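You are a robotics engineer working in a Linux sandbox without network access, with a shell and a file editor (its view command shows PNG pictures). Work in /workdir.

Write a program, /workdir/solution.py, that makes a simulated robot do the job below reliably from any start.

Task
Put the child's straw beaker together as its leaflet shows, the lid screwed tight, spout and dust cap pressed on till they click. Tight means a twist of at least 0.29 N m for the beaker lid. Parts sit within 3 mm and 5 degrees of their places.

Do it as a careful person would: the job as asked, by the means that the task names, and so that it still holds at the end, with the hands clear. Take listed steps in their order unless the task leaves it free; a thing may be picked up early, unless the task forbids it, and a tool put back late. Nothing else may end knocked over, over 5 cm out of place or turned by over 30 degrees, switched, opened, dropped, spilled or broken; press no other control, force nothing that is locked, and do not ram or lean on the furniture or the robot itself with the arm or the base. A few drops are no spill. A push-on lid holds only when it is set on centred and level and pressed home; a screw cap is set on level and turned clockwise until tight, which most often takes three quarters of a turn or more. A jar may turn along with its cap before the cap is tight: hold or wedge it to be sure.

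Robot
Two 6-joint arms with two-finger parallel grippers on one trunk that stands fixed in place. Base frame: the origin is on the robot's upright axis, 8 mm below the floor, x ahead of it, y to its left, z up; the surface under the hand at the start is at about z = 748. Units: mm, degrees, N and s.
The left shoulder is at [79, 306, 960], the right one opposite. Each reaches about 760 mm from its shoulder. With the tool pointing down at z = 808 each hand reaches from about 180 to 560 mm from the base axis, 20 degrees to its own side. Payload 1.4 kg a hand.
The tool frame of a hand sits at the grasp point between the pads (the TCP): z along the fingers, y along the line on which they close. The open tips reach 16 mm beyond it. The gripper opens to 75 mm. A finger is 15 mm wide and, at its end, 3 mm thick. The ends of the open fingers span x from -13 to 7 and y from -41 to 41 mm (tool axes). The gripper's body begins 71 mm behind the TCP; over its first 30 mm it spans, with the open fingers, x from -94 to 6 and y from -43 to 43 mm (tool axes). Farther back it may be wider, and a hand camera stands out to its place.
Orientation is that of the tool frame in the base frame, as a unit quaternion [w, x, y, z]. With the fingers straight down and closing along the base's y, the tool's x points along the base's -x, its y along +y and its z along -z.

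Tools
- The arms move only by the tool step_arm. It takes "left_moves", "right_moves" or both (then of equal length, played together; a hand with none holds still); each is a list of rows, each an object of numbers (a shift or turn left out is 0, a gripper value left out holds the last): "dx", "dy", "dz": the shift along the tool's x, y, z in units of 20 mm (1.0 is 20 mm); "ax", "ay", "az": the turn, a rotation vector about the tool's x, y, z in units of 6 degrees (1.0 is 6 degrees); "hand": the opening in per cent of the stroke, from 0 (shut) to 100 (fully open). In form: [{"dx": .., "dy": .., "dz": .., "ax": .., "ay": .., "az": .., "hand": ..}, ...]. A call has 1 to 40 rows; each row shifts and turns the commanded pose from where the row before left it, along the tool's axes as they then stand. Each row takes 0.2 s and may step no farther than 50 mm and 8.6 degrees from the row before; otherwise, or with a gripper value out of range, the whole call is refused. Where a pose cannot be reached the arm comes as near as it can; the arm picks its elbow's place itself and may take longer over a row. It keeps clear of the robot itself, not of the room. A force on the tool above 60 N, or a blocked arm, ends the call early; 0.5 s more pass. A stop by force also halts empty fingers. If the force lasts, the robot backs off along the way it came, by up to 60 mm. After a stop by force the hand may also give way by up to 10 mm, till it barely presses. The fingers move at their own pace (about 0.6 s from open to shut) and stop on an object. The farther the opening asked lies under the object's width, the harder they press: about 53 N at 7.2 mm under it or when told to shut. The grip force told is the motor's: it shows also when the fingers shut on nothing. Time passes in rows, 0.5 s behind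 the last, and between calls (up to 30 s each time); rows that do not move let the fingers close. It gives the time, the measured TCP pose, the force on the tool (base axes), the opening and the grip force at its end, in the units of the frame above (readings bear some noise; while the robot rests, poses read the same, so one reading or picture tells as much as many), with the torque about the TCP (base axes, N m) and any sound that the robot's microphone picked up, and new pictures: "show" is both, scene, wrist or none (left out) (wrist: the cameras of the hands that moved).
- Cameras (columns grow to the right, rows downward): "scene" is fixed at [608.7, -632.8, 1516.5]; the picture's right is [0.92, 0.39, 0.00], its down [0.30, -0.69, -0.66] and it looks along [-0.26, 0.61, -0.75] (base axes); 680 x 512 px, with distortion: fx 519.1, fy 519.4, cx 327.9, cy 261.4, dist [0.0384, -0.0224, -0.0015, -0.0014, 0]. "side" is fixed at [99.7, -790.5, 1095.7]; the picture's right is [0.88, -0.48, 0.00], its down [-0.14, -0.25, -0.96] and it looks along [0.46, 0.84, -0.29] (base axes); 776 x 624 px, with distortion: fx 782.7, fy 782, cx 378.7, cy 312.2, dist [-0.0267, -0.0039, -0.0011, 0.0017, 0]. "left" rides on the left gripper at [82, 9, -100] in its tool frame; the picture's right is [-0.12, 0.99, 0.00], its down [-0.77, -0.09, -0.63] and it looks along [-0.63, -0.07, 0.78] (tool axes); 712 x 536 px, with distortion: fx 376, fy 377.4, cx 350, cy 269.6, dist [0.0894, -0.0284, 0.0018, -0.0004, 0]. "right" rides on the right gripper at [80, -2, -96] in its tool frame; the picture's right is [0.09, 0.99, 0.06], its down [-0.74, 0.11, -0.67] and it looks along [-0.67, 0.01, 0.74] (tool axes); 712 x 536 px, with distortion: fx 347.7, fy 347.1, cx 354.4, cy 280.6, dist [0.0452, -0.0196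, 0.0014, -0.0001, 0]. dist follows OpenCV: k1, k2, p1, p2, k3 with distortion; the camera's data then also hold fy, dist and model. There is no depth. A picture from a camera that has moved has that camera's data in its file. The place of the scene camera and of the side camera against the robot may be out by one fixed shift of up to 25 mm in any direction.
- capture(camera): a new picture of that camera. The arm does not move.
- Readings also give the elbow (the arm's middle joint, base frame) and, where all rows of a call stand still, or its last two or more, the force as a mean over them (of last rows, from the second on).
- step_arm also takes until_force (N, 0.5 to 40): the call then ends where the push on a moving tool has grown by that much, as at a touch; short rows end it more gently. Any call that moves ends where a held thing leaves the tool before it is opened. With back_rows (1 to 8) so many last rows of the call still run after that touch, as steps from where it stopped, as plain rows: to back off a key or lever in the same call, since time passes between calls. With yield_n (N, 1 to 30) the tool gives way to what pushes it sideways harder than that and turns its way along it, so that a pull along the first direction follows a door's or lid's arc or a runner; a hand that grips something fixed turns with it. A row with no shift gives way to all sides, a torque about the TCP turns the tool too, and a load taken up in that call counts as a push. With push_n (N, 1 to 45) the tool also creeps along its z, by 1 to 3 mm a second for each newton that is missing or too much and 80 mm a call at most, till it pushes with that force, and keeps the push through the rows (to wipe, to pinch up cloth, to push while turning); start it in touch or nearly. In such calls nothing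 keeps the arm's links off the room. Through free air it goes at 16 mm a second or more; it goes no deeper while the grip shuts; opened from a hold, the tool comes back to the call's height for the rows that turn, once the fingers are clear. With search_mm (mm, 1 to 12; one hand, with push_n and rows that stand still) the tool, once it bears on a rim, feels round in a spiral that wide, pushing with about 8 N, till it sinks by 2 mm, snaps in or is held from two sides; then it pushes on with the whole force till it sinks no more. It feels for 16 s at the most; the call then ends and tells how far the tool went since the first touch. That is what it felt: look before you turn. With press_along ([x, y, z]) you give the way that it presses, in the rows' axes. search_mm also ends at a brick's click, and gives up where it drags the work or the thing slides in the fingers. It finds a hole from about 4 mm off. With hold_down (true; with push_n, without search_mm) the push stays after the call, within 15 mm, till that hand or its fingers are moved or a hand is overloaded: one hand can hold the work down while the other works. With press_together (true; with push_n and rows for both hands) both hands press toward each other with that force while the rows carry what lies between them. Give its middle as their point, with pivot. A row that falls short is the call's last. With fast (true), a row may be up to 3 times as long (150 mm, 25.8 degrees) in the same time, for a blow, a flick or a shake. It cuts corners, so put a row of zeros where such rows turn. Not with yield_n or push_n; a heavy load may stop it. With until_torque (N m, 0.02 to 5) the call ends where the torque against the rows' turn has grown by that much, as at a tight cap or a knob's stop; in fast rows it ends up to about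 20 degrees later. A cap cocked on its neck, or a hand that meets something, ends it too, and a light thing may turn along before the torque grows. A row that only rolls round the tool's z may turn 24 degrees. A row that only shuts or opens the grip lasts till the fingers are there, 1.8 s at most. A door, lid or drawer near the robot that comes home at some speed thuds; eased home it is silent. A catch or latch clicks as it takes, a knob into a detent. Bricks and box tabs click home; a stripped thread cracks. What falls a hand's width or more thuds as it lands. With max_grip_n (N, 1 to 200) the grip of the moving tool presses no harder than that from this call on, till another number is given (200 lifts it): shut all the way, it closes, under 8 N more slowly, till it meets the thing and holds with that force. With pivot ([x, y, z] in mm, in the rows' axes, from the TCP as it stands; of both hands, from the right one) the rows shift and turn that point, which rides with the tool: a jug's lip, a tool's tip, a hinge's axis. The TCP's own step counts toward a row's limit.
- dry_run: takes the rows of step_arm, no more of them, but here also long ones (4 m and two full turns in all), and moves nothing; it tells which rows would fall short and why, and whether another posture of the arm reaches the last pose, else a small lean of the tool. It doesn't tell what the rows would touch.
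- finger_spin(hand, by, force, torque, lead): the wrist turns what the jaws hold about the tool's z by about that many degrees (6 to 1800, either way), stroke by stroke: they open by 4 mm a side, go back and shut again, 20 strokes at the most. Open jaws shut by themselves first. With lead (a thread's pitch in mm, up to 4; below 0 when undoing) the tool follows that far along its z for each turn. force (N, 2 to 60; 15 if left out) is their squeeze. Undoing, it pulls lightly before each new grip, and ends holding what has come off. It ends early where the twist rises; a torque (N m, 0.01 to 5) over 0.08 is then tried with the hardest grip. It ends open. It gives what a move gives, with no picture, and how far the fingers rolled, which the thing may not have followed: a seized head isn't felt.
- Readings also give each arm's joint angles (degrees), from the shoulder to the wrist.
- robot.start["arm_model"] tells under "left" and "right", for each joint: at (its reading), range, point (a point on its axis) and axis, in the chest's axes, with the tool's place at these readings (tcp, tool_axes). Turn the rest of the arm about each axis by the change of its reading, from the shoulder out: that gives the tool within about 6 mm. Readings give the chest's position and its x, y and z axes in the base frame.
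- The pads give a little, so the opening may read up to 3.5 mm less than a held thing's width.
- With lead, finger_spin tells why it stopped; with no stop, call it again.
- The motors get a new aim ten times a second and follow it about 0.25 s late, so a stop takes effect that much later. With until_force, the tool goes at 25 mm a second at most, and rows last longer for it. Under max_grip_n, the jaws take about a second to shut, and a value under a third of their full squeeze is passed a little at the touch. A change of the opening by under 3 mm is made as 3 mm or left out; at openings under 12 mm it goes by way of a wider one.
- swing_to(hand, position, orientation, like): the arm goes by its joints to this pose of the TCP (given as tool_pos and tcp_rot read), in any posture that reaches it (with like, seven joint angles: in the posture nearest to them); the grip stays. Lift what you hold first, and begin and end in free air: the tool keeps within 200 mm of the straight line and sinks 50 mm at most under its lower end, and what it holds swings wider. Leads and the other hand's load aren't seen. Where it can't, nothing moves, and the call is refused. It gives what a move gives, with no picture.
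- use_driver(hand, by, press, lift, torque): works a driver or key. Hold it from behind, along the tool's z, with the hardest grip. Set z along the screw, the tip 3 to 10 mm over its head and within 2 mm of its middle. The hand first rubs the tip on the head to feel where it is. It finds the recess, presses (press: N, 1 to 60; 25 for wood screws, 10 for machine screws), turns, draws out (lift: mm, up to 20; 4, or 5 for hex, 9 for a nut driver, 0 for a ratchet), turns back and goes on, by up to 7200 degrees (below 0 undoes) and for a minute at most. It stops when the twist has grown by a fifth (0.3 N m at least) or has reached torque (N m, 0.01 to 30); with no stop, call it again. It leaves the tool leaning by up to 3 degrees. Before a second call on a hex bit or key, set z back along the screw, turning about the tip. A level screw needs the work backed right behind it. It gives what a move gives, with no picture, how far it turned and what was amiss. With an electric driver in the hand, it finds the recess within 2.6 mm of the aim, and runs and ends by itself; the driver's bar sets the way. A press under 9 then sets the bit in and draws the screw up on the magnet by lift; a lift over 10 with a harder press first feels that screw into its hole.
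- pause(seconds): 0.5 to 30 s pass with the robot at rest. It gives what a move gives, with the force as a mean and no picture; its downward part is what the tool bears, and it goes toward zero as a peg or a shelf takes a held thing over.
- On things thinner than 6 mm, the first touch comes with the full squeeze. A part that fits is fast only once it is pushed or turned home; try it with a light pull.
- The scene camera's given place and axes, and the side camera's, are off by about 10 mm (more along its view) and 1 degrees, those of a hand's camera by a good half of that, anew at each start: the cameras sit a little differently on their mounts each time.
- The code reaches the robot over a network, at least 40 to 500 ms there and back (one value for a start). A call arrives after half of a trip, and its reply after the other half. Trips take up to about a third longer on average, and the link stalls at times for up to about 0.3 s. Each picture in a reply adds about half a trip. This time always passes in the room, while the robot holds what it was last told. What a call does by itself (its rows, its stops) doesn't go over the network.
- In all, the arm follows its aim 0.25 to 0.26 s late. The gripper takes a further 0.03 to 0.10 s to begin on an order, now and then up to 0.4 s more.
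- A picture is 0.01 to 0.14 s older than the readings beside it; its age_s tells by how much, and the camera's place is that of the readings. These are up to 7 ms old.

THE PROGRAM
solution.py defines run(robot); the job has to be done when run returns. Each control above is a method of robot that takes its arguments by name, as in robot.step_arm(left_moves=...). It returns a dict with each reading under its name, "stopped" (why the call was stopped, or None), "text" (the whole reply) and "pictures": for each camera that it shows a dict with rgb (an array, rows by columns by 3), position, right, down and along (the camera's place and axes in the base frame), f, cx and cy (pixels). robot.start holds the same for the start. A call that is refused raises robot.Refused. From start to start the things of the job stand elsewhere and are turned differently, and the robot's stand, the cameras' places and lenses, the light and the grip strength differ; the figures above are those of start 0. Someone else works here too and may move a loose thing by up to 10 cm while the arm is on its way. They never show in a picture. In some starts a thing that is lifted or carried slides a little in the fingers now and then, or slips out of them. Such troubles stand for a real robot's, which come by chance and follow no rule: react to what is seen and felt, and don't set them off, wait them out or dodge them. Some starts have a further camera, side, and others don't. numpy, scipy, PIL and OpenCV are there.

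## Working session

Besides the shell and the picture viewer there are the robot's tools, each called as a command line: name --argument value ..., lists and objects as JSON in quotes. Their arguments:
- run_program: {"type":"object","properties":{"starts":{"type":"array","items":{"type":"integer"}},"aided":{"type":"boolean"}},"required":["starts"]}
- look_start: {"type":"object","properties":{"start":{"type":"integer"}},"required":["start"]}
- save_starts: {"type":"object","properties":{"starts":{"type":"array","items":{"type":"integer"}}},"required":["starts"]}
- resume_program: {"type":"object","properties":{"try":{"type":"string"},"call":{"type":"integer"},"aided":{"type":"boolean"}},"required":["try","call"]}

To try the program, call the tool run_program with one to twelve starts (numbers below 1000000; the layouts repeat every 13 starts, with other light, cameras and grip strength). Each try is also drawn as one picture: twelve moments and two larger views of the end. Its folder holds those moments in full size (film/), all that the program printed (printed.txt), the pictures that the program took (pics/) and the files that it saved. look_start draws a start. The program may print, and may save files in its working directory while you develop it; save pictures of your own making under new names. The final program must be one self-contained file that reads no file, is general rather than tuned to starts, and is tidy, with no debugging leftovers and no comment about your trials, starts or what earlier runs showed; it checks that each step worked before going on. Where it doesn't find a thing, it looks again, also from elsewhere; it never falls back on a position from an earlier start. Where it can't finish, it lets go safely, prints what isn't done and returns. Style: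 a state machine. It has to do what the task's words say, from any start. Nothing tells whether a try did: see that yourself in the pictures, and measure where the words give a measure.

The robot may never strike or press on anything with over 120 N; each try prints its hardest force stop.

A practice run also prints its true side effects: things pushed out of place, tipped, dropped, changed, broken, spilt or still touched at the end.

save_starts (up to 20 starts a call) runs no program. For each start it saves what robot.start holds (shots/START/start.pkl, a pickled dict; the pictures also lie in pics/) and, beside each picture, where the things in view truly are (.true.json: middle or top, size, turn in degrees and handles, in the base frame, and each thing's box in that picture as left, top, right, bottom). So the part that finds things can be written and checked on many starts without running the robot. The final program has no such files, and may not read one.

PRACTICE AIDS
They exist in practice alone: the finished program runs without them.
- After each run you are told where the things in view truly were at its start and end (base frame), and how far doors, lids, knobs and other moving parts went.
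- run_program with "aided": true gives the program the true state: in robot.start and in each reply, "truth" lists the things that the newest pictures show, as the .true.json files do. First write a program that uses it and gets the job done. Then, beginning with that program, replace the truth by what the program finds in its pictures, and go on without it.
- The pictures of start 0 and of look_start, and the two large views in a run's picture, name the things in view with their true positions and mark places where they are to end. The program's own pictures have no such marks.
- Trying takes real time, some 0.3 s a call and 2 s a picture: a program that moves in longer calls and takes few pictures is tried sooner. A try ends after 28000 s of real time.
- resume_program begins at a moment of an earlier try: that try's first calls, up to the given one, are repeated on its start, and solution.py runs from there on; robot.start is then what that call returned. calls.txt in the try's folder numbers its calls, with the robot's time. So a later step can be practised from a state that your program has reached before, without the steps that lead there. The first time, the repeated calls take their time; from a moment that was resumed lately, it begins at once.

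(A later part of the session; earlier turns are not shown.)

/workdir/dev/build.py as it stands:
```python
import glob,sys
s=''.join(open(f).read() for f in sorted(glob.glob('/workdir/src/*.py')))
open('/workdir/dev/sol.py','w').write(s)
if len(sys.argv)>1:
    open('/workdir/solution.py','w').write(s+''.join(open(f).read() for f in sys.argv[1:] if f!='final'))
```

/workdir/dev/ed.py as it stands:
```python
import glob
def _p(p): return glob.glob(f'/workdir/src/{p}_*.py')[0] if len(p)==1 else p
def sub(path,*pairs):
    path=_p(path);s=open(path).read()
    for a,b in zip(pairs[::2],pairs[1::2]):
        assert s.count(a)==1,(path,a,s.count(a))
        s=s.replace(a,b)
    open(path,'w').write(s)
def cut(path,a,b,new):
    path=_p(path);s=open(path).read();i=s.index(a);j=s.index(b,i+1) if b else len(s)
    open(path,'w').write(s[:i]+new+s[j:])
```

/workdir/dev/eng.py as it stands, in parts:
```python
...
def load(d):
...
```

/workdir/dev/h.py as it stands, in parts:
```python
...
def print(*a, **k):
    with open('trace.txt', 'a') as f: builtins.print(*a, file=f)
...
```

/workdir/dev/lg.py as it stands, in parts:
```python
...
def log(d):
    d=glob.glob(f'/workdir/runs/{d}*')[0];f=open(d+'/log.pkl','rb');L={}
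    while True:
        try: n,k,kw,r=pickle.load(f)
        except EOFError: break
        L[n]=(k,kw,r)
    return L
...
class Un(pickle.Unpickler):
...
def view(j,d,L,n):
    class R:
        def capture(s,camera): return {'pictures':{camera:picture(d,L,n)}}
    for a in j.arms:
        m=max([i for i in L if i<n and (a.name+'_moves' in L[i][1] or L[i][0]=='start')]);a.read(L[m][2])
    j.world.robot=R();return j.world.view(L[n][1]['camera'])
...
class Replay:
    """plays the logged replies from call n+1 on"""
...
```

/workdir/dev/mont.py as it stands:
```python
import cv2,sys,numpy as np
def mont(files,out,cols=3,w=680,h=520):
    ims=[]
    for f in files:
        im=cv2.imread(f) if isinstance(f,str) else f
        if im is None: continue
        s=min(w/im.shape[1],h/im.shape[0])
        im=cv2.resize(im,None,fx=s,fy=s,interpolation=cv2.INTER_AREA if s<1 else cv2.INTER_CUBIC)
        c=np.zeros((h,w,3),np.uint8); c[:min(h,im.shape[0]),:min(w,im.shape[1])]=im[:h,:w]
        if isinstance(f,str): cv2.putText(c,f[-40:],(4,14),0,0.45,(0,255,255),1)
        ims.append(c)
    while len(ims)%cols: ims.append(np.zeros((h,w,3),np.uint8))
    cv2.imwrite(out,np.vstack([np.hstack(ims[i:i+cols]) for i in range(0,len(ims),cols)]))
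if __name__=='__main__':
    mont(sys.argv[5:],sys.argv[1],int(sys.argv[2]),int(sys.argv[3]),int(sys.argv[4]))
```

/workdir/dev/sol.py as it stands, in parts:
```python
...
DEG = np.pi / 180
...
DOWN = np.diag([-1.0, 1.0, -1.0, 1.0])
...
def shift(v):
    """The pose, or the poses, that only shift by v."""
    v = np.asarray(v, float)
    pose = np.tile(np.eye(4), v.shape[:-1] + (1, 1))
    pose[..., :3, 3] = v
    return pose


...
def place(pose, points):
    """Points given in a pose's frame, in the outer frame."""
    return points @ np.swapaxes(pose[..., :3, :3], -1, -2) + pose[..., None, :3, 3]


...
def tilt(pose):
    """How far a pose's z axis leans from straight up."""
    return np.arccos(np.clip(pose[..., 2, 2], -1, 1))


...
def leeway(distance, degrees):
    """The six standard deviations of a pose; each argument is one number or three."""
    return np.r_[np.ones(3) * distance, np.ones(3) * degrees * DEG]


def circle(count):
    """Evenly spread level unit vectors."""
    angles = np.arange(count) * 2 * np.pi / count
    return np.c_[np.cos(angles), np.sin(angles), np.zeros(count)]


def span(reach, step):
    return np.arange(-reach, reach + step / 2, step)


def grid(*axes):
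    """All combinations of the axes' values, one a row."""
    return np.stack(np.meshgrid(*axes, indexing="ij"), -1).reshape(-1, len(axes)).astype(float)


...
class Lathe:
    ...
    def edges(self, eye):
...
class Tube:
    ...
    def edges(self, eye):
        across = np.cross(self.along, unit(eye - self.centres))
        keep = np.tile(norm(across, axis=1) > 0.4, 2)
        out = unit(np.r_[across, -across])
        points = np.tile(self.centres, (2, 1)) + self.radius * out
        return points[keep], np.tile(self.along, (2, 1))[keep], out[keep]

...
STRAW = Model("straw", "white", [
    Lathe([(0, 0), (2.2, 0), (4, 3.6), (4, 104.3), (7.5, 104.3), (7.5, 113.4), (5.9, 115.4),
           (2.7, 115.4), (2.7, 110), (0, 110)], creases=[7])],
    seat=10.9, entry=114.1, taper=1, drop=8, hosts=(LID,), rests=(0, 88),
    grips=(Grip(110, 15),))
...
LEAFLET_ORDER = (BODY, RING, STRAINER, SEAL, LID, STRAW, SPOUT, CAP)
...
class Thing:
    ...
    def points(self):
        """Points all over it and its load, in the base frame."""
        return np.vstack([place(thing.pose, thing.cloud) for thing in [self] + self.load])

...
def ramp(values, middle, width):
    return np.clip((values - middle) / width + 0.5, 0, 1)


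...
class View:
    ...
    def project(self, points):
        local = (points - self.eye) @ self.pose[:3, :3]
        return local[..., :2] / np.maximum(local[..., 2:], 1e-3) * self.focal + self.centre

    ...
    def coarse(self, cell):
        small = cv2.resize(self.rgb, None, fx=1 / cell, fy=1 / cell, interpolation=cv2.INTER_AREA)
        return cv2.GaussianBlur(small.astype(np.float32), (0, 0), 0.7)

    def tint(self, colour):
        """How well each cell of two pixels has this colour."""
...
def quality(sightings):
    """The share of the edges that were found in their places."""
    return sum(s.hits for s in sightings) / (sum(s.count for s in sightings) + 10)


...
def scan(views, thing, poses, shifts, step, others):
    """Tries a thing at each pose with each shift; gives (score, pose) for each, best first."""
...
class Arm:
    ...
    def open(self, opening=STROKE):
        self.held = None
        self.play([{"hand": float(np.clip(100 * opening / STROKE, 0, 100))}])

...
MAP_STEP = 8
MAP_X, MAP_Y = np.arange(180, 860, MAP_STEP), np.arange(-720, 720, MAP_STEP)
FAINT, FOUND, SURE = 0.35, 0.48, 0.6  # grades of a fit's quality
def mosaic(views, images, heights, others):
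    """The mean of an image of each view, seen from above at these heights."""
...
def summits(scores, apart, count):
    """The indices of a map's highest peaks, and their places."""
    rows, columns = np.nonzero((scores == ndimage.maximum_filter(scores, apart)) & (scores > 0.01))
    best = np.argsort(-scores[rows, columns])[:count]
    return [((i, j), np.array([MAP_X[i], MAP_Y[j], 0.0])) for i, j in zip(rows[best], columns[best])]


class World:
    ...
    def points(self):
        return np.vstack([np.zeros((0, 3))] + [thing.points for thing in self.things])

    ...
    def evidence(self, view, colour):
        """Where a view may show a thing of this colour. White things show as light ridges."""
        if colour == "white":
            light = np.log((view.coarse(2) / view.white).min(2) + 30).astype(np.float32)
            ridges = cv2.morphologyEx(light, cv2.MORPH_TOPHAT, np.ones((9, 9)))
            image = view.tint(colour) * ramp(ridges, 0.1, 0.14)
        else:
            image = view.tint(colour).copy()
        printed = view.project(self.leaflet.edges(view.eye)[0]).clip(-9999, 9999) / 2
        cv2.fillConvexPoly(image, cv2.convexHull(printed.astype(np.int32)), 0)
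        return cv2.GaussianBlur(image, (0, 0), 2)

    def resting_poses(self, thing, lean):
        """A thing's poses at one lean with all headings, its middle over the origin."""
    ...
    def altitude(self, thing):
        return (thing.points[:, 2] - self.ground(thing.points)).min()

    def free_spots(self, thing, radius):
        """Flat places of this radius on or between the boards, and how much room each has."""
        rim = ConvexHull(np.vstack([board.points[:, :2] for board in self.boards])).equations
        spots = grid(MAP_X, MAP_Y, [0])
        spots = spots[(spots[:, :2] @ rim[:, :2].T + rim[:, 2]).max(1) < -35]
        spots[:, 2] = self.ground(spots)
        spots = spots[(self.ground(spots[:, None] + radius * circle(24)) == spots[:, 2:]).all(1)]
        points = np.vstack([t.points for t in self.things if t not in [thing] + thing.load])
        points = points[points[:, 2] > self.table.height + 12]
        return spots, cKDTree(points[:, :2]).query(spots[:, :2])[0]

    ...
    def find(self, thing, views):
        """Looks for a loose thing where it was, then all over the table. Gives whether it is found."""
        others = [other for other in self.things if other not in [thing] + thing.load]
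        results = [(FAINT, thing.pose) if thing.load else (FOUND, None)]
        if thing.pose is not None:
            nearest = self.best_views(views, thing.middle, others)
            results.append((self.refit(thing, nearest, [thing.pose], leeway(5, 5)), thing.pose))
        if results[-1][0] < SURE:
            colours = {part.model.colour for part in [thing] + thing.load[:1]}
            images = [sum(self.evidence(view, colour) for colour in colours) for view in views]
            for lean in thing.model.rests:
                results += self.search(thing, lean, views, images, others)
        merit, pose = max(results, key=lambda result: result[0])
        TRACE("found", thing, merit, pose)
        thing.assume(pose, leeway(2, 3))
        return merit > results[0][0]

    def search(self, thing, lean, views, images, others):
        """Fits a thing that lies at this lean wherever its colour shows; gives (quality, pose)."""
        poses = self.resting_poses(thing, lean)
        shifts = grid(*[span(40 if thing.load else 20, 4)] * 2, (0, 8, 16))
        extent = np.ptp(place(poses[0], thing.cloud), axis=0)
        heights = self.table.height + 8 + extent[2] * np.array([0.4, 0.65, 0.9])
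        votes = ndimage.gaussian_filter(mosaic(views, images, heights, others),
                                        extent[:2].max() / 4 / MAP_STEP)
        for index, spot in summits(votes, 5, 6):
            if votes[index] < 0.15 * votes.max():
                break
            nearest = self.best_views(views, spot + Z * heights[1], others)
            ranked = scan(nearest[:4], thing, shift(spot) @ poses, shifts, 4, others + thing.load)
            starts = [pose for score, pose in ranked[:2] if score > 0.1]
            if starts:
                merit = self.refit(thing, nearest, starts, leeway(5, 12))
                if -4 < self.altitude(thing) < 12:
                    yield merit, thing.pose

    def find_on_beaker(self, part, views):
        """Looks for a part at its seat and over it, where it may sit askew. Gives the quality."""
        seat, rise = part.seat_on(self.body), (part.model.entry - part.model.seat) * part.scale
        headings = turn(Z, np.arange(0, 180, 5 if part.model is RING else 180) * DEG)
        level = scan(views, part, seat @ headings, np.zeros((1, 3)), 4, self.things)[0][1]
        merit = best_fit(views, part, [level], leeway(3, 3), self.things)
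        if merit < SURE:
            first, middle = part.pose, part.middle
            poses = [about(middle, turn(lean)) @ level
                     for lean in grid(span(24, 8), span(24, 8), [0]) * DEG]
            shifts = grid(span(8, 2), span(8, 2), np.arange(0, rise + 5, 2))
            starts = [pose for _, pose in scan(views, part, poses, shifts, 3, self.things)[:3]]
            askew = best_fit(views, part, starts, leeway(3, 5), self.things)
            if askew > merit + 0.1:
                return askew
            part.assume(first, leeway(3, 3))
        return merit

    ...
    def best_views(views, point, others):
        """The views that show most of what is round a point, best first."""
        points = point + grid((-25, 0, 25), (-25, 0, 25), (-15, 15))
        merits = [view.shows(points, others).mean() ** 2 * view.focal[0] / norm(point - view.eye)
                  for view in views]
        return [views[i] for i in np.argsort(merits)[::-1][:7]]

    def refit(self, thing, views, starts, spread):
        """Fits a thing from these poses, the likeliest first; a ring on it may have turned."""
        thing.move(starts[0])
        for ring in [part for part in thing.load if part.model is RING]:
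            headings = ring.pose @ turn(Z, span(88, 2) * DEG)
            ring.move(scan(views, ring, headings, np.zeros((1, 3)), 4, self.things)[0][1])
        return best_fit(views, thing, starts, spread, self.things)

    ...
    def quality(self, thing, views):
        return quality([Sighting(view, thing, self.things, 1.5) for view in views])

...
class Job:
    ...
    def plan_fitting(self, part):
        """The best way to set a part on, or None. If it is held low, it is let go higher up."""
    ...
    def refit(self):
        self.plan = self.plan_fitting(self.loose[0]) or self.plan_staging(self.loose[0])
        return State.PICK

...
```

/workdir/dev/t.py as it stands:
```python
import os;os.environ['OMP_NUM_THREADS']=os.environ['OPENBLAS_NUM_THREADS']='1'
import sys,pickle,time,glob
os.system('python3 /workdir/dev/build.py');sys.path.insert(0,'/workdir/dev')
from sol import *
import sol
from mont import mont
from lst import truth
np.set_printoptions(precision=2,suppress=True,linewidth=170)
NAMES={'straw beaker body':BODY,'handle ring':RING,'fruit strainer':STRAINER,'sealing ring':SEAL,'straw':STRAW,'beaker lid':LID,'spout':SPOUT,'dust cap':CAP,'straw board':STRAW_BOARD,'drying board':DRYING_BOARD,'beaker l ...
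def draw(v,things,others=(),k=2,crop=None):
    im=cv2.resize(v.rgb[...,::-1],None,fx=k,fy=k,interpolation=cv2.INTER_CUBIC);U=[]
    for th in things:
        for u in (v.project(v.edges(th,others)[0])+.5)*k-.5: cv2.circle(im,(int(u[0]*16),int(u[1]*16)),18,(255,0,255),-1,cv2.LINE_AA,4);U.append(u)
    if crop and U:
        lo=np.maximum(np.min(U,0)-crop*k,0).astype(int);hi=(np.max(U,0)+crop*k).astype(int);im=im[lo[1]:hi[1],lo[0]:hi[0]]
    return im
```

run_program --starts '[18,22,26,27,28,29,30,31,32,33]'

```text
start 18: the program ran to its end; ended at 1217 s after 462 calls; force stops 0; side effects: none; picture: runs/034_start18/film.png
truly, at the start (base frame, mm): straw beaker body middle [507.0, 28.0, 793.0], turned 53.0 degrees; handle ring middle [610.0, 296.0, 767.0], turned -5.0 degrees; fruit strainer middle [398.0, 316.0, 776.0], turned -15.0 degrees; sealing ring middle [475.0, 143.0, 763.0], turned -30.0 degrees; straw middle [627.0, -317.0, 810.0], turned 20.0 degrees; beaker lid middle [443.0, -158.0, 766.0], turned 115.0 degrees; spout middle [585.0, -391.0, 762.0], turned 15.0 degrees; dust cap middle [458.0, -364.0, 775.0], turned 61.0 degrees; straw board middle [549.0, -277.0, 766.0], turned -85.0 degrees; drying board middle [528.0, 215.0, 777.0], turned -81.0 degrees
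truly, at the end (base frame, mm): straw beaker body middle [439.0, -104.0, 793.0], turned 80.0 degrees; handle ring middle [439.0, -105.0, 799.0], turned -70.0 degrees; sealing ring middle [439.0, -104.0, 845.0], turned -34.0 degrees; straw middle [440.0, -104.0, 814.0], turned 96.0 degrees; beaker lid middle [439.0, -104.0, 846.0], turned -103.0 degrees; spout middle [439.0, -104.0, 877.0], turned -65.0 degrees; dust cap middle [439.0, -104.0, 880.0], turned 95.0 degrees; straw board middle [549.0, -277.0, 766.0], turned -85.0 degrees; drying board middle [528.0, 215.0, 777.0], turned -81.0 degrees
END 462 cpu=220 []

start 22: the program ran to its end; ended at 1412 s after 569 calls; force stops 0; side effects: none; picture: runs/034_start22/film.png
truly, at the start (base frame, mm): straw beaker body middle [430.0, 206.0, 788.0], turned -175.0 degrees; handle ring middle [470.0, 502.0, 770.0], turned 8.0 degrees; fruit strainer middle [501.0, -161.0, 771.0], turned 136.0 degrees; sealing ring middle [299.0, 380.0, 758.0], turned -100.0 degrees; straw middle [518.0, -103.0, 805.0], turned -140.0 degrees; beaker lid middle [576.0, -7.0, 761.0], turned -134.0 degrees; spout middle [445.0, -256.0, 749.0], turned -34.0 degrees; dust cap middle [294.0, 552.0, 770.0], turned -104.0 degrees; drying board middle [353.0, 451.0, 772.0], turned -82.0 degrees; straw board middle [444.0, -39.0, 761.0], turned -76.0 degrees
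truly, at the end (base frame, mm): straw beaker body middle [306.0, 114.0, 788.0], turned -102.0 degrees; handle ring middle [306.0, 115.0, 794.0], turned 18.0 degrees; straw middle [306.0, 114.0, 809.0], turned -81.0 degrees; beaker lid middle [306.0, 114.0, 841.0], turned 168.0 degrees; spout middle [306.0, 114.0, 872.0], turned -88.0 degrees; dust cap middle [306.0, 114.0, 875.0], turned 166.0 degrees; drying board middle [353.0, 451.0, 772.0], turned -82.0 degrees
SETBACK 244 SCREW (4): the left fingers stopped at 0.0 mm, not 63
END 569 cpu=269 []

start 26: the program ran to its end; ended at 1117 s after 483 calls; force stops 0; side effects: none; picture: runs/034_start26/film.png
truly, at the start (base frame, mm): straw beaker body middle [475.0, -127.0, 796.0], turned 126.0 degrees; handle ring middle [655.0, 191.0, 780.0], turned -46.0 degrees; fruit strainer middle [485.0, 274.0, 781.0], turned -95.0 degrees; sealing ring middle [471.0, 101.0, 769.0], turned 69.0 degrees; straw middle [499.0, -405.0, 812.0], turned -123.0 degrees; beaker lid middle [545.0, -368.0, 772.0], turned 174.0 degrees; spout middle [363.0, -318.0, 768.0], turned -29.0 degrees; dust cap middle [276.0, -328.0, 772.0], turned 77.0 degrees; straw board middle [436.0, -343.0, 772.0], turned -100.0 degrees; drying board middle [534.0, 155.0, 782.0], turned -95.0 degrees
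truly, at the end (base frame, mm): straw beaker body middle [397.0, -45.0, 796.0], turned 5.0 degrees; handle ring middle [396.0, -46.0, 802.0], turned 155.0 degrees; straw middle [498.0, -256.0, 760.0], turned -156.0 degrees; beaker lid middle [397.0, -45.0, 846.0], turned -64.0 degrees; spout middle [363.0, -318.0, 768.0], turned -29.0 degrees; dust cap middle [276.0, -328.0, 772.0], turned 77.0 degrees; straw board middle [436.0, -343.0, 772.0], turned -100.0 degrees; drying board middle [534.0, 155.0, 782.0], turned -95.0 degrees
SETBACK 309 SET_ON (4): the right arm stopped: stopped in row 6 (right hand): the held thing left the tool; the commanded pose is now the measured one
SETBACK 371 CHOOSE (4): the straw isn't found
SETBACK 427 CHOOSE (4): the straw isn't found
SETBACK 483 CHOOSE (4): the straw isn't found
END 483 cpu=253 ["the straw isn't fitted"]

start 27: the program ran to its end; ended at 1555 s after 659 calls; force stops 0; side effects: none; picture: runs/034_start27/film.png
truly, at the start (base frame, mm): straw beaker body middle [533.0, 94.0, 784.0], turned 95.0 degrees; handle ring middle [554.0, 322.0, 758.0], turned 161.0 degrees; fruit strainer middle [449.0, 391.0, 768.0], turned 0.0 degrees; sealing ring middle [390.0, 238.0, 755.0], turned 120.0 degrees; straw middle [575.0, -229.0, 801.0], turned 88.0 degrees; beaker lid middle [478.0, -265.0, 757.0], turned 87.0 degrees; spout middle [426.0, -406.0, 745.0], turned 103.0 degrees; dust cap middle [390.0, -270.0, 767.0], turned 41.0 degrees; drying board middle [451.0, 303.0, 768.0], turned -88.0 degrees; straw board middle [482.0, -197.0, 758.0], turned -80.0 degrees
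truly, at the end (base frame, mm): straw beaker body middle [357.0, 3.0, 784.0], turned 24.0 degrees; handle ring middle [358.0, 2.0, 790.0], turned 54.0 degrees; fruit strainer middle [357.0, 4.0, 811.0], turned -11.0 degrees; sealing ring middle [357.0, 4.0, 836.0], turned -27.0 degrees; straw middle [357.0, 4.0, 805.0], turned 124.0 degrees; beaker lid middle [357.0, 3.0, 837.0], turned -179.0 degrees; spout middle [357.0, 3.0, 868.0], turned -162.0 degrees; dust cap middle [357.0, 3.0, 871.0], turned 86.0 degrees; drying board middle [447.0, 303.0, 768.0], turned -88.0 degrees; straw board middle [482.0, -198.0, 758.0], turned -80.0 degrees
SETBACK 261 PICK (3): the right fingers stopped at 30.2 mm, not 63
END 659 cpu=260 []

start 28: the program ran to its end; ended at 1494 s after 556 calls; force stops 0; side effects: none; picture: runs/034_start28/film.png
truly, at the start (base frame, mm): straw beaker body middle [494.0, -74.0, 786.0], turned 86.0 degrees; handle ring middle [590.0, 242.0, 770.0], turned -52.0 degrees; fruit strainer middle [434.0, 163.0, 771.0], turned 42.0 degrees; sealing ring middle [490.0, 72.0, 759.0], turned -101.0 degrees; straw middle [550.0, -395.0, 802.0], turned 61.0 degrees; beaker lid middle [360.0, -434.0, 758.0], turned -118.0 degrees; spout middle [579.0, -295.0, 758.0], turned -104.0 degrees; dust cap middle [375.0, -326.0, 770.0], turned -55.0 degrees; straw board middle [500.0, -352.0, 762.0], turned -77.0 degrees; drying board middle [545.0, 133.0, 772.0], turned -87.0 degrees
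truly, at the end (base frame, mm): straw beaker body middle [411.0, -53.0, 786.0], turned -75.0 degrees; handle ring middle [411.0, -54.0, 792.0], turned 148.0 degrees; fruit strainer middle [410.0, -54.0, 811.0], turned 70.0 degrees; sealing ring middle [411.0, -54.0, 835.0], turned 64.0 degrees; straw middle [411.0, -54.0, 806.0], turned -103.0 degrees; beaker lid middle [411.0, -53.0, 836.0], turned -21.0 degrees; spout middle [411.0, -53.0, 864.0], turned -71.0 degrees; dust cap middle [411.0, -53.0, 867.0], turned 75.0 degrees; straw board middle [500.0, -351.0, 762.0], turned -77.0 degrees
SETBACK 61 PICK (0): the beaker body isn't seen where it should be
SETBACK 222 CHECK (1): the fruit strainer doesn't sit in its place
END 556 cpu=308 []

start 29: the program ran to its end; ended at 1282 s after 546 calls; force stops 0; side effects: none; picture: runs/034_start29/film.png
truly, at the start (base frame, mm): straw beaker body middle [489.0, -75.0, 781.0], turned -26.0 degrees; handle ring middle [586.0, 256.0, 769.0], turned -165.0 degrees; fruit strainer middle [499.0, 371.0, 755.0], turned 146.0 degrees; sealing ring middle [433.0, 144.0, 755.0], turned -70.0 degrees; straw middle [534.0, -358.0, 797.0], turned -160.0 degrees; beaker lid middle [346.0, -265.0, 757.0], turned 71.0 degrees; spout middle [600.0, -254.0, 746.0], turned -141.0 degrees; dust cap middle [578.0, -302.0, 766.0], turned -96.0 degrees; straw board middle [481.0, -335.0, 758.0], turned -77.0 degrees; drying board middle [503.0, 185.0, 767.0], turned -104.0 degrees
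truly, at the end (base frame, mm): straw beaker body middle [377.0, -37.0, 781.0], turned -42.0 degrees; handle ring middle [378.0, -37.0, 787.0], turned 108.0 degrees; fruit strainer middle [377.0, -38.0, 806.0], turned -133.0 degrees; sealing ring middle [377.0, -38.0, 829.0], turned -159.0 degrees; straw middle [377.0, -37.0, 801.0], turned -128.0 degrees; beaker lid middle [377.0, -37.0, 830.0], turned -151.0 degrees; spout middle [377.0, -37.0, 858.0], turned -103.0 degrees; dust cap middle [377.0, -37.0, 861.0], turned -51.0 degrees; straw board middle [481.0, -335.0, 758.0], turned -77.0 degrees; drying board middle [503.0, 185.0, 767.0], turned -104.0 degrees
END 546 cpu=239 []

start 30: the program crashed; ended at 354 s after 152 calls; force stops 0; side effects: none; picture: runs/034_start30/film.png
truly, at the start (base frame, mm): straw beaker body middle [520.0, -122.0, 787.0], turned 117.0 degrees; handle ring middle [718.0, 142.0, 775.0], turned -97.0 degrees; fruit strainer middle [644.0, 196.0, 773.0], turned 91.0 degrees; sealing ring middle [535.0, 86.0, 761.0], turned 52.0 degrees; straw middle [476.0, -437.0, 802.0], turned 78.0 degrees; beaker lid middle [561.0, -372.0, 764.0], turned 90.0 degrees; spout middle [487.0, -355.0, 759.0], turned 130.0 degrees; dust cap middle [358.0, -314.0, 772.0], turned -15.0 degrees; straw board middle [460.0, -371.0, 764.0], turned -114.0 degrees
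truly, at the end (base frame, mm): straw beaker body middle [430.0, -121.0, 787.0], turned -154.0 degrees; handle ring middle [741.0, 136.0, 759.0], turned -88.0 degrees; fruit strainer middle [644.0, 196.0, 773.0], turned 91.0 degrees; sealing ring middle [535.0, 86.0, 761.0], turned 52.0 degrees; straw middle [476.0, -437.0, 802.0], turned 78.0 degrees; beaker lid middle [561.0, -372.0, 764.0], turned 90.0 degrees; spout middle [487.0, -355.0, 759.0], turned 130.0 degrees; dust cap middle [358.0, -314.0, 772.0], turned -15.0 degrees; straw board middle [460.0, -371.0, 764.0], turned -114.0 degrees
SETBACK 90 PICK (0): the left fingers stopped at 0.0 mm, not 8
Traceback (most recent call last):
  File "solution.py", line 2458, in run
    loop(state)
    ~~~~^^^^^^^
  File "solution.py", line 2461, in loop
    note(state)
    ~~~~^^^^^^^
  File "solution.py", line 2454, in note
    print(f'== {PX.n} t={PX.t:.0f} cpu={_t.process_time():.0f} {state.name}', *((p.thing.model.name, p.arm.name, f'cost {p.cost:.0f} pitch {tilt(p.grasp @ DOWN) / DEG:.0f} open {p.opening:.0f}', (p.arm.calibration.joints(p.thing.pose @ p.grasp) / DEG).round()) if state is State.PICK else ()))
                                                                                 ^^^^^^^
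AttributeError: 'NoneType' object has no attribute 'thing'

start 31: the program ran to its end; ended at 1464 s after 610 calls; force stops 0; side effects: straw cup hood is still touched; picture: runs/034_start31/film.png
truly, at the start (base frame, mm): straw beaker body middle [507.0, 28.0, 793.0], turned 53.0 degrees; handle ring middle [610.0, 295.0, 767.0], turned -5.0 degrees; fruit strainer middle [398.0, 316.0, 776.0], turned -15.0 degrees; sealing ring middle [475.0, 143.0, 763.0], turned -30.0 degrees; straw middle [627.0, -317.0, 810.0], turned 20.0 degrees; beaker lid middle [443.0, -158.0, 766.0], turned 115.0 degrees; spout middle [585.0, -391.0, 762.0], turned 15.0 degrees; dust cap middle [458.0, -364.0, 775.0], turned 61.0 degrees; drying board middle [528.0, 215.0, 777.0], turned -81.0 degrees
truly, at the end (base frame, mm): straw beaker body middle [418.0, 13.0, 793.0], turned -44.0 degrees; handle ring middle [418.0, 14.0, 799.0], turned -168.0 degrees; beaker lid middle [418.0, 13.0, 846.0], turned 63.0 degrees; spout middle [418.0, 13.0, 877.0], turned -46.0 degrees; dust cap middle [418.0, 15.0, 946.0], turned 121.0 degrees; drying board middle [528.0, 215.0, 777.0], turned -81.0 degrees; straw board middle [549.0, -277.0, 766.0], turned -85.0 degrees; beaker leaflet middle [820.0, -44.0, 874.0], turned -92.0 degrees
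SETBACK 490 SET_ON (6): the beaker isn't seen where it should be
SETBACK 530 SET_ON (6): the beaker isn't seen where it should be
SETBACK 570 SET_ON (6): the beaker isn't seen where it should be
SETBACK 610 SET_ON (6): the beaker isn't seen where it should be
END 610 cpu=292 ["the dust cap isn't fitted"]

start 32: the program ran to its end; ended at 1391 s after 579 calls; force stops 0; side effects: none; picture: runs/034_start32/film.png
truly, at the start (base frame, mm): straw beaker body middle [497.0, -83.0, 784.0], turned -50.0 degrees; handle ring middle [395.0, 234.0, 768.0], turned -15.0 degrees; fruit strainer middle [423.0, 300.0, 769.0], turned 25.0 degrees; sealing ring middle [412.0, 143.0, 756.0], turned 128.0 degrees; straw middle [491.0, -385.0, 801.0], turned 165.0 degrees; beaker lid middle [466.0, -285.0, 759.0], turned -108.0 degrees; spout middle [531.0, -350.0, 755.0], turned 165.0 degrees; dust cap middle [352.0, -369.0, 768.0], turned 134.0 degrees; straw board middle [450.0, -334.0, 759.0], turned -95.0 degrees; drying board middle [486.0, 184.0, 769.0], turned -106.0 degrees
truly, at the end (base frame, mm): straw beaker body middle [362.0, -8.0, 784.0], turned -160.0 degrees; handle ring middle [362.0, -9.0, 790.0], turned 129.0 degrees; fruit strainer middle [363.0, -8.0, 809.0], turned -82.0 degrees; sealing ring middle [363.0, -9.0, 834.0], turned -32.0 degrees; straw middle [363.0, -8.0, 804.0], turned -148.0 degrees; beaker lid middle [362.0, -8.0, 835.0], turned 41.0 degrees; spout middle [362.0, -8.0, 863.0], turned -133.0 degrees; dust cap middle [362.0, -8.0, 867.0], turned 172.0 degrees; straw board middle [450.0, -334.0, 759.0], turned -95.0 degrees; drying board middle [486.0, 184.0, 769.0], turned -106.0 degrees
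SETBACK 172 SET_ON (2): the left arm stopped: stopped in row 7 (left hand): the held thing left the tool; the commanded pose is now the measured one
END 579 cpu=284 []

start 33: the program ran to its end; ended at 1183 s after 482 calls; force stops 0; side effects: none; picture: runs/034_start33/film.png
truly, at the start (base frame, mm): straw beaker body middle [471.0, 115.0, 791.0], turned -128.0 degrees; handle ring middle [525.0, 362.0, 767.0], turned -177.0 degrees; fruit strainer middle [446.0, 455.0, 776.0], turned 40.0 degrees; sealing ring middle [376.0, 287.0, 764.0], turned -136.0 degrees; straw middle [565.0, -189.0, 807.0], turned 160.0 degrees; beaker lid middle [591.0, -44.0, 767.0], turned -160.0 degrees; spout middle [516.0, -143.0, 763.0], turned -50.0 degrees; dust cap middle [491.0, -251.0, 775.0], turned 176.0 degrees; drying board middle [439.0, 342.0, 777.0], turned -94.0 degrees; straw board middle [489.0, -135.0, 767.0], turned -90.0 degrees
truly, at the end (base frame, mm): straw beaker body middle [361.0, 37.0, 791.0], turned 42.0 degrees; handle ring middle [361.0, 38.0, 797.0], turned 162.0 degrees; fruit strainer middle [361.0, 38.0, 816.0], turned 80.0 degrees; sealing ring middle [361.0, 38.0, 840.0], turned -176.0 degrees; straw middle [360.0, 37.0, 811.0], turned -171.0 degrees; beaker lid middle [361.0, 37.0, 841.0], turned 87.0 degrees; spout middle [361.0, 37.0, 869.0], turned -55.0 degrees; dust cap middle [361.0, 37.0, 873.0], turned -142.0 degrees; drying board middle [438.0, 342.0, 777.0], turned -94.0 degrees; straw board middle [489.0, -135.0, 767.0], turned -90.0 degrees
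END 482 cpu=219 []
```

```bash
cd /workdir; python3 dev/st.py 034 | cut -c1-900
```

```text
034_start18 | 58 body l c11 p20 put | 75 ring l c72 p50 h d2.4,-4 s0.5,0.6 | 106 stra l c7 p20 h d2.1,-4 s1.1,0.0 | 141 seal l c9 p10 h d1.5,-1! d1.4,-2 s0.4,0.5 | 175 lid r c14 p10 h d0.3,-5 s0.6,5.6 scr s0.6,3.8 s0.5,2.3 s0.6,0.8 s0.4,0.0 tig tw6:0.63 put | 310 stra r c31 p30 h d1.0,-3 s0.3,0.9 | 345 spou r c71 p50 h h d1.1,-3 s0.6,2.0 pre !heard: snap 12 | 397 cap r c2 p10 h h d0.6,-4 s0.2,1.7 pre 12 !heard: snap 20 LOW 412tdus0.41 

034_start22 | 58 body l c2 p0 put | 78 ring l c22 p10 h d3.4,-8 s0.6,0.4 | 110 stra r c6 p10 h d1.3,-2 s0.4,-0.8 | 147 seal l c10 p10 h d2.1,-6 s1.5,-0.1 | 187 lid r c28 p30 h h d1.1,-1! d2.2,-4 s0.7,5.1 scr <<244 SCREW (4): the left fingers stopped at 0.0 mm, not 63>> | 306 body r c59 p60 put scr s1.0,0.9 s1.3,-0.7 s1.1,-2.9 tig tw12:0.69 put | 412 stra r c15 p20 h h d0.9,-4 s0.4,-0.8 | 469 spou r c51 p70 h d2.2,-7 s0.7,1.6 pre !heard: snap 12 | 518 cap l c0 p0 h d0.3,-4 s0.7,1.6 pre 12 20 !heard: snap 28 LOW 310tbea0.44 318tbea0.41 536tdus0.36 

034_start26 | 58 body r c2 p0 put | 74 ring l c32 p40 h d1.5,-4 s0.8,0.6 | 106 stra l c7 p20 h h d0.7,-2 s1.0,-0.0 | 149 seal l c14 p10 h d0.3,-5 s1.1,-0.4 | 183 lid r c15 p0 h d0.1,-4 s0.1,4.1 scr s0.4,2.4 s0.4,1.0 s0.2,-0.5 tig tw4:0.96 put | 294 stra r c16 p10 !heard: thud, stopped <<309 SET_ON (4): the right arm stopped: stopped in row 6 (right>> <<371 CHOOSE (4): the straw isn't found>> <<427 CHOOSE (4): the straw isn't found>> <<483 CHOOSE (4): the straw isn't found>> LOW  

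034_start27 | 58 body l c12 p20 put | 78 ring l c64 p50 h h d2.1,-8 s0.6,0.7 | 122 stra l c2 p0 h h h h h h d1.0,-3 s0.7,-0.1 | 183 seal l c8 p0 h d1.2,0! d1.2,0! h h d0.9,1! d0.8,0! h h d0.6,-2 s0.4,0.7 | 248 lid r c12 p0 <<261 PICK (3): the right fingers stopped at 30.2 mm, not 63>> | 323 lid r c134 p70 h d0.4,-7 s1.2,5.4 scr s0.8,4.5 s0.5,2.4 s0.9,1.4 s0.5,0.1 tig tw4:0.77 put | 465 stra r c20 p20 h h d1.0,-5 s0.8,0.2 | 503 spou r c59 p70 h h d1.5,-4 s0.7,1.0 pre 12 20 28 36 !heard: snap 44 | 571 cap r c2 p10 h h h h d0.2,-4 s0.4,1.2 pre !heard: snap 12 LOW 366tbea0.40 587cdus0.40 

034_start28 | 58 body r c3 p0 <<61 PICK (0): the beaker body isn't seen where it should be>> | 118 body r c1 p0 put | 138 ring l c15 p20 h h h h d1.0,-2 s0.4,0.2 | 187 stra l c5 p10 h d1.0,-1! d1.0,-2 BIND8 s12.7,36.3,t18 <<222 CHECK (1): the fruit strainer doesn't sit in its place>> ref | 222 stra r c6 p20 h h d2.0,-3 s0.9,-0.2 | 260 seal l c10 p10 h d0.7,-3 s0.9,0.8 | 291 lid r c3 p0 h h d2.0,-3 s0.2,3.5 scr s0.3,2.3 s0.4,1.2 s0.4,0.4 tig tw4:0.97 put | 406 stra r c17 p10 h d0.6,-4 s1.0,1.0 | 442 spou r c33 p100 put | 463 spou r c60 p70 h d2.3,-6 s0.7,1.3 pre !heard: snap 12 | 507 cap r c2 p0 h h d1.0,-4 s0.6,1.8 pre !heard: snap 12 LOW 61tbea0.04 

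034_start29 | 58 body r c3 p10 put | 79 ring l c11 p20 h d5.1,-9 d2.8,-2 h h h d1.8,-7 s1.2,0.9 | 147 stra l c52 p70 h h d1.5,-6 s0.6,-0.6 | 185 seal l c10 p0 h d0.3,-2 s0.9,0.3 | 214 lid r c13 p0 h h d0.9,-2 s0.9,4.3 scr s0.4,2.4 s0.4,0.8 s0.5,-0.3 tig tw15:0.61 put | 348 stra r c22 p10 h h d0.9,-7 s0.2,-0.4 | 393 spou r c90 p50 h d1.9,-6 s0.1,0.3 pre 12 20 28 !heard: snap 36 | 454 cap r c6 p10 h h h h h h d0.8,-3 s0.9,1.4 pre 12 !heard: snap 20 LOW 469cdus0.44 476tdus0.44 

034_start30 | 58 body r c3 p0 put | 77 ring l c105 p40 <<90 PICK (0): the left fingers stopped at 0.0 mm, not 8>> LOW  

034_start31 | 58 body l c11 p20 put | 78 ring l c72 p50 h d2.8,-7 s0.8,0.5 | 114 stra l c7 p20 h h h d0.7,-3 s1.4,0.2 | 169 seal l c12 p10 h d1.4,-0! d1.7,-0! h h h d0.9,-4 s1.0,0.6 | 235 lid r c13 p10 h d0.6,-3 s0.7,5.6 scr s0.4,3.9 s0.4,2.4 s0.3,0.7 s0.7,-1.1 tig tw4:0.72 put | 364 stra r c27 p30 h h h d0.9,-4 s0.3,0.6 | 418 spou r c71 p50 h d1.5,-5 s0.1,0.5 pre 12 !heard: snap 20 | 472 cap r c7 p20 <<490 SET_ON (6): the beaker isn't seen where it should be>> <<530 SET_ON (6): the beaker isn't seen where it should be>> <<570 SET_ON (6): the beaker isn't seen where it should be>> <<610 SET_ON (6): the beaker isn't seen where it should be>> LOW 93than0.44 484tdus0.41 489tdus0.28 490cdus0.28 496tdus0.42 529tdus0.33 530cdus0.30 536tdus0.42 

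034_start32 | 58 body r c3 p10 put | 75 ring l c11 p0 h d1.2,-4 s1.0,1.4 | 106 stra l c2 p0 h h d1.5,-6 s0.7,0.2 | 161 seal l c9 p0 !stopped in row 7 (le <<172 SET_ON (2): the left arm stopped: stopped in row 7 (left h>> | 234 seal l c33 p30 h d0.7,-2 s0.7,0.6 | 268 lid r c15 p0 h h d3.0,-5 s0.4,4.0 scr s0.4,2.1 s0.7,0.9 s0.3,-1.2 tig tw5:0.95 put | 376 stra r c17 p20 h h h d0.9,-4 s1.1,0.3 | 421 spou r c71 p70 h h h d2.5,-8 s0.7,1.6 pre 12 20 !heard: snap 28 | 478 cap r c2 p10 h h h h d0.5,-3 s0.5,1.3 pre 12 20 28 36 !heard: snap 44 LOW  

034_start33 | 58 body l c3 p0 put | 76 ring l c62 p50 h h h d0.3,-1! d2.5,-7 s0.4,0.6 | 121 stra l c1 p0 h d1.4,-4 s0.5,-0.1 | 153 seal l c8 p0 h d1.2,-3 s1.6,0.4 | 185 lid r c39 p30 h d1.4,-5 s0.3,5.1 scr s0.2,2.7 s0.4,0.7 s0.7,0.3 tig tw17:0.15 tw5:0.79 put | 319 stra r c24 p20 h h d0.7,-6 s0.6,0.5 | 365 spou r c87 p80 h d2.4,-5 s0.7,1.8 pre 12 20 28 36 !heard: snap 44 | 421 cap r c7 p20 h h h d0.2,-4 s0.2,1.1 pre 12 20 28 !heard: snap 36 LOW 436cdus0.42 
```

```bash
cd /workdir/dev && cat >> lg.py <<'E'
def at(d,state,k=0):
    """job and replay at the k-th checkpoint of a state"""
    f=sorted(glob.glob(f'/workdir/runs/{d}/ck*_{state}.pk'),key=lambda f:int(f.split('/ck')[1].split('_')[0]))[k];n=int(f.split('/ck')[1].split('_')[0])
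    j=Un(open(f,'rb')).load()[0];return j,Replay(j,d,n)
def survey(j):
    V=[];W=j.world;old=W.find_all
    def fa(things,views): V.extend(views);return old(things,views)
    W.find_all=fa
    try: j.survey()
    finally: del W.find_all
    return V
def crops(vs,things,W,point,size=90,k=2,both=True,out='/tmp/m.jpg'):
    o=[];o2=[]
    for v in vs:
        u=v.project(point[None])[0].astype(int);a=np.pad(v.rgb[...,::-1],((400,400),(400,400),(0,0)));x,y=(u+400-size//2).clip(0,1200)
        im=cv2.resize(a[y:y+size,x:x+size],(int(size*k),)*2,interpolation=cv2.INTER_CUBIC);o2.append(im.copy())
        for s in things:
            for p in (v.project(v.edges(s,W.things)[0])-u+size//2+.5)*k: cv2.circle(im,(int(p[0]),int(p[1])),0,(255,0,255),-1)
        o.append(im)
    cv2.imwrite(out,np.vstack([np.hstack(o),np.hstack(o2)][:1+both]))
np.set_printoptions(precision=2,suppress=True,linewidth=170)
E
cat > x.py <<'E'
from lg import *
j,R=at('034_start26','SURVEY',1);W=j.world
old=W.refit
def rf(thing,views,starts,spread):
    m=old(thing,views,starts,spread)
    if thing.model is STRAW: print(round(m,2),thing.middle,round(tilt(thing.pose)/DEG),round(W.altitude(thing),1),np.array([W.quality(thing,[v]) for v in views]))
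    return m
W.refit=rf
V=survey(j);del W.refit
p=np.array([498,-256,760.]);vs=W.best_views(V,p,W.things)
crops(vs[:6],[],W,p,140,1.5,False)
W.robot=None
for a in j.arms: a.robot=None
pickle.dump((j,V),open('/tmp/s26.pk','wb'))
E
python3 x.py
```

```text
0.11 [ 521.04 -260.56  910.57] 6 97.3 [0.19 0.08 0.08 0.12 0.12 0.01 0.09]
0.42 [ 210.64 -677.67  752.92] 93 -6.5 [0.4  0.49 0.   0.   0.   0.   0.  ]
0.44 [237.67 683.06 772.96] 92 14.8 [0.57 0.17 0.   0.   0.   0.   0.  ]
0.25 [195.83 522.52 775.87] 87 19.7 [0.28 0.03 0.42 0.   0.   0.   0.  ]
0.51 [655.01 119.33 755.72] 90 -9.0 [0.34 0.45 0.47 0.59 0.51 0.32 0.4 ]
0.2 [464.04 588.53 748.26] 87 -7.5 [0.17 0.26 0.36 0.15 0.   0.01 0.01]
0.32 [672.04 718.46 781.92] 84 22.8 [0.08 0.49 0.37 0.11 0.   0.   0.  ]
```

View /tmp/m.jpg

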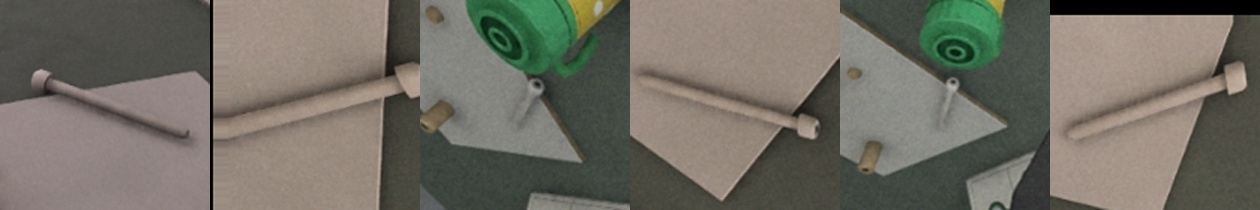

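```bash
cd /workdir/dev && cat > x.py <<'E'
from lg import *
j,V=pickle.load(open('/tmp/s26.pk','rb'));W=j.world;th=W.parts[5];others=W.things
def ev(view,mode):
    light = np.log((view.coarse(2) / view.white).min(2) + 30).astype(np.float32)
    K=np.ones((9,9))
    if mode==0: image=view.tint('white')*ramp(cv2.morphologyEx(light, cv2.MORPH_TOPHAT, K), 0.1, 0.14)
    else:
        r=cv2.morphologyEx(light, cv2.MORPH_CLOSE, K)-cv2.morphologyEx(light, cv2.MORPH_OPEN, K)
        image=view.tint('white')*ramp(r, 0.1, 0.14)
    printed = view.project(W.leaflet.edges(view.eye)[0]).clip(-9999, 9999) / 2
    cv2.fillConvexPoly(image, cv2.convexHull(printed.astype(np.int32)), 0)
    return cv2.GaussianBlur(image, (0, 0), 2)
o=[]
for mode in (0,1):
    images=[ev(v,mode) for v in V]
    poses=W.resting_poses(th,88);extent = np.ptp(place(poses[0], th.cloud), axis=0)
    heights = W.table.height + 8 + extent[2] * np.array([0.4, 0.65, 0.9])
    m=mosaic(V, images, heights, others);votes = ndimage.gaussian_filter(m,extent[:2].max() / 4 / MAP_STEP)
    print([(s[:2].astype(int).tolist(),round(float(votes[i]),3)) for i,s in summits(votes,5,14)])
    o.append(np.hstack([m*2,votes*8])[::-1])
c=np.dstack([mosaic(V,[(v.coarse(2)/v.white).astype(np.float32)[...,k].copy() for v in V],[W.table.height+8],others) for k in (2,1,0)])[::-1]
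wt=mosaic(V,[v.tint('white') for v in V],[W.table.height+8],others)[::-1]
im=np.vstack([np.dstack([np.vstack(o)*255]*3),np.hstack([c*1.3,np.dstack([wt*255]*3)])]).clip(0,255).astype(np.uint8)
cv2.imwrite('/tmp/m.jpg',cv2.resize(im,None,fx=3,fy=3))
E
python3 x.py
```

```text
[([228, -696], 0.434), ([244, 696], 0.308), ([180, 552], 0.226), ([636, 136], 0.222), ([484, 600], 0.214), ([692, 712], 0.204), ([372, 616], 0.198), ([180, -416], 0.185), ([852, -16], 0.177), ([492, 232], 0.166), ([516, -440], 0.143), ([468, 56], 0.128), ([500, -232], 0.122), ([852, -104], 0.116)]
[([260, -720], 0.556), ([244, 712], 0.386), ([484, 600], 0.36), ([180, -408], 0.333), ([372, 616], 0.316), ([212, 568], 0.284), ([500, -248], 0.251), ([692, 712], 0.249), ([636, 136], 0.24), ([484, 224], 0.226), ([852, -32], 0.212), ([852, -80], 0.206), ([516, -432], 0.174), ([468, 64], 0.159)]
```

View /tmp/m.jpg

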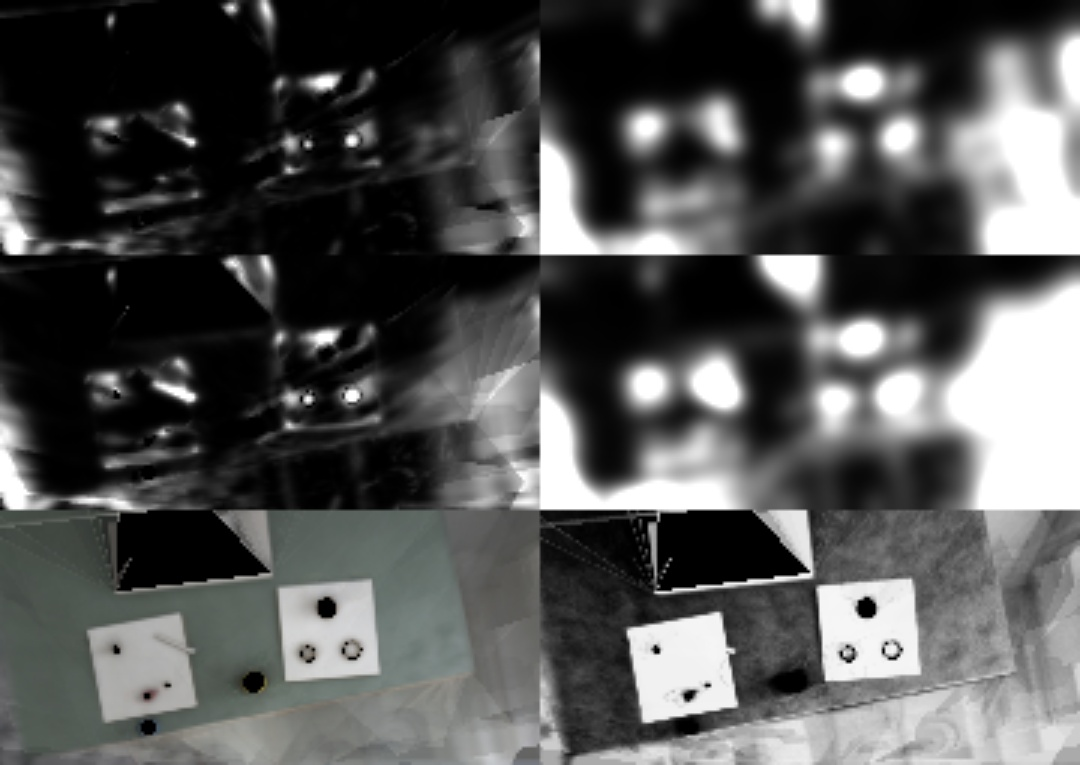

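```bash
cd /workdir/dev && cat > y.py <<'E'
from ed import *
sub('e','''        """Where a view may show a thing of this colour. White things show as light ridges."""
        if colour == "white":
            light = np.log((view.coarse(2) / view.white).min(2) + 30).astype(np.float32)
            ridges = cv2.morphologyEx(light, cv2.MORPH_TOPHAT, np.ones((9, 9)))
            image = view.tint(colour) * ramp(ridges, 0.1, 0.14)
        else:
            image = view.tint(colour).copy()
''','''        """Where a view may show a thing of this colour. White things show by narrow streaks."""
        image = view.tint(colour).copy()
        if colour == "white":
            light = np.log((view.coarse(2) / view.white).min(2) + 30).astype(np.float32)
            upper, lower = (cv2.morphologyEx(light, kind, np.ones((9, 9)))
                            for kind in (cv2.MORPH_CLOSE, cv2.MORPH_OPEN))
            image *= ramp(upper - lower, 0.1, 0.14)
''','''    def free_spots(self, thing, radius):
        """Flat places of this radius on or between the boards, and how much room each has."""
        rim = ConvexHull(np.vstack([board.points[:, :2] for board in self.boards])).equations
        spots = grid(MAP_X, MAP_Y, [0])
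        spots = spots[(spots[:, :2] @ rim[:, :2].T + rim[:, 2]).max(1) < -35]
''','''    def beyond_boards(self, spots):
        """How far places lie outside the stretch of table that the boards span."""
        rim = ConvexHull(np.vstack([board.points[:, :2] for board in self.boards])).equations
        return (spots[:, :2] @ rim[:, :2].T + rim[:, 2]).max(1)

    def free_spots(self, thing, radius):
        """Flat places of this radius on or between the boards, and how much room each has."""
        spots = grid(MAP_X, MAP_Y, [0])
        spots = spots[self.beyond_boards(spots) < -35]
''','''            for lean in thing.model.rests:
                results += self.search(thing, lean, views, images, others)
''','''            searches = [self.search(thing, lean, views, images, others)
                        for lean in thing.model.rests]
            for rank, trials in enumerate(itertools.zip_longest(*searches)):
                results += filter(None, trials)
                if rank > 1 and max(merit for merit, _ in results) > SURE:
                    break
''')
cut('e','    def search(','    def find_on_beaker','''    def search(self, thing, lean, views, images, others):
        """Fits a thing that lies at this lean wherever its colour shows, the likeliest place first.

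        Yields the quality and the pose for each place, or None.
        """
        poses = self.resting_poses(thing, lean)
        extent = np.ptp(place(poses[0], thing.cloud), axis=0)
        reach = 40 if thing.load else max(20, extent[:2].max() // 14 * 4)
        shifts = grid(span(reach, 4), span(reach, 4), (0, 8, 16))
        heights = self.table.height + 8 + extent[2] * np.array([0.4, 0.65, 0.9])
        votes = ndimage.gaussian_filter(mosaic(views, images, heights, others),
                                        extent[:2].max() / 4 / MAP_STEP)
        votes /= 1 + self.beyond_boards(grid(MAP_X, MAP_Y)).clip(0).reshape(votes.shape) / 100
        for index, spot in summits(votes, 5, 20):
            if votes[index] < 0.1 * votes.max():
                break
            nearest = self.best_views(views, spot + Z * heights[1], others)
            ranked = scan(nearest[:4], thing, shift(spot) @ poses, shifts, 4, others + thing.load)
            starts = [pose for score, pose in ranked[:2] if score > 0.1]
            merit = starts and self.refit(thing, nearest, starts, leeway(5, 12))
            yield (merit, thing.pose) if merit and -4 < self.altitude(thing) < 12 else None

''')
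E
python3 y.py; python3 build.py; cat > x.py <<'E'
from lg import *
import time
j,V=pickle.load(open('/tmp/s26.pk','rb'));W=j.world
for t,m in zip(W.parts,LEAFLET_ORDER): t.model=m
th=W.parts[5];t=time.time()
sol.TRACE=lambda k,*a: print(k,a[1]) if k=='found' else 0
print(W.find(th,V),th.middle,tilt(th.pose)/DEG,time.time()-t)
p=j.plan_fitting(th);print(p and (p.cost,p.arm.name,tilt(p.grasp@DOWN)/DEG))
E
python3 x.py; python3 mont.py /tmp/m.jpg 4 320 380 ../runs/034_start31/t484_tcap0.jpg ../runs/034_start31/t490_tcap0.jpg  ../runs/034_start31/t490_ccap{0,1}.jpg
```

```text
found 0.6343319203744437
True [ 497.25 -258.82  763.1 ] 91.43751270450606 4.655708312988281
(np.float64(95.54771948431198), 'right', np.float64(70.0))
```

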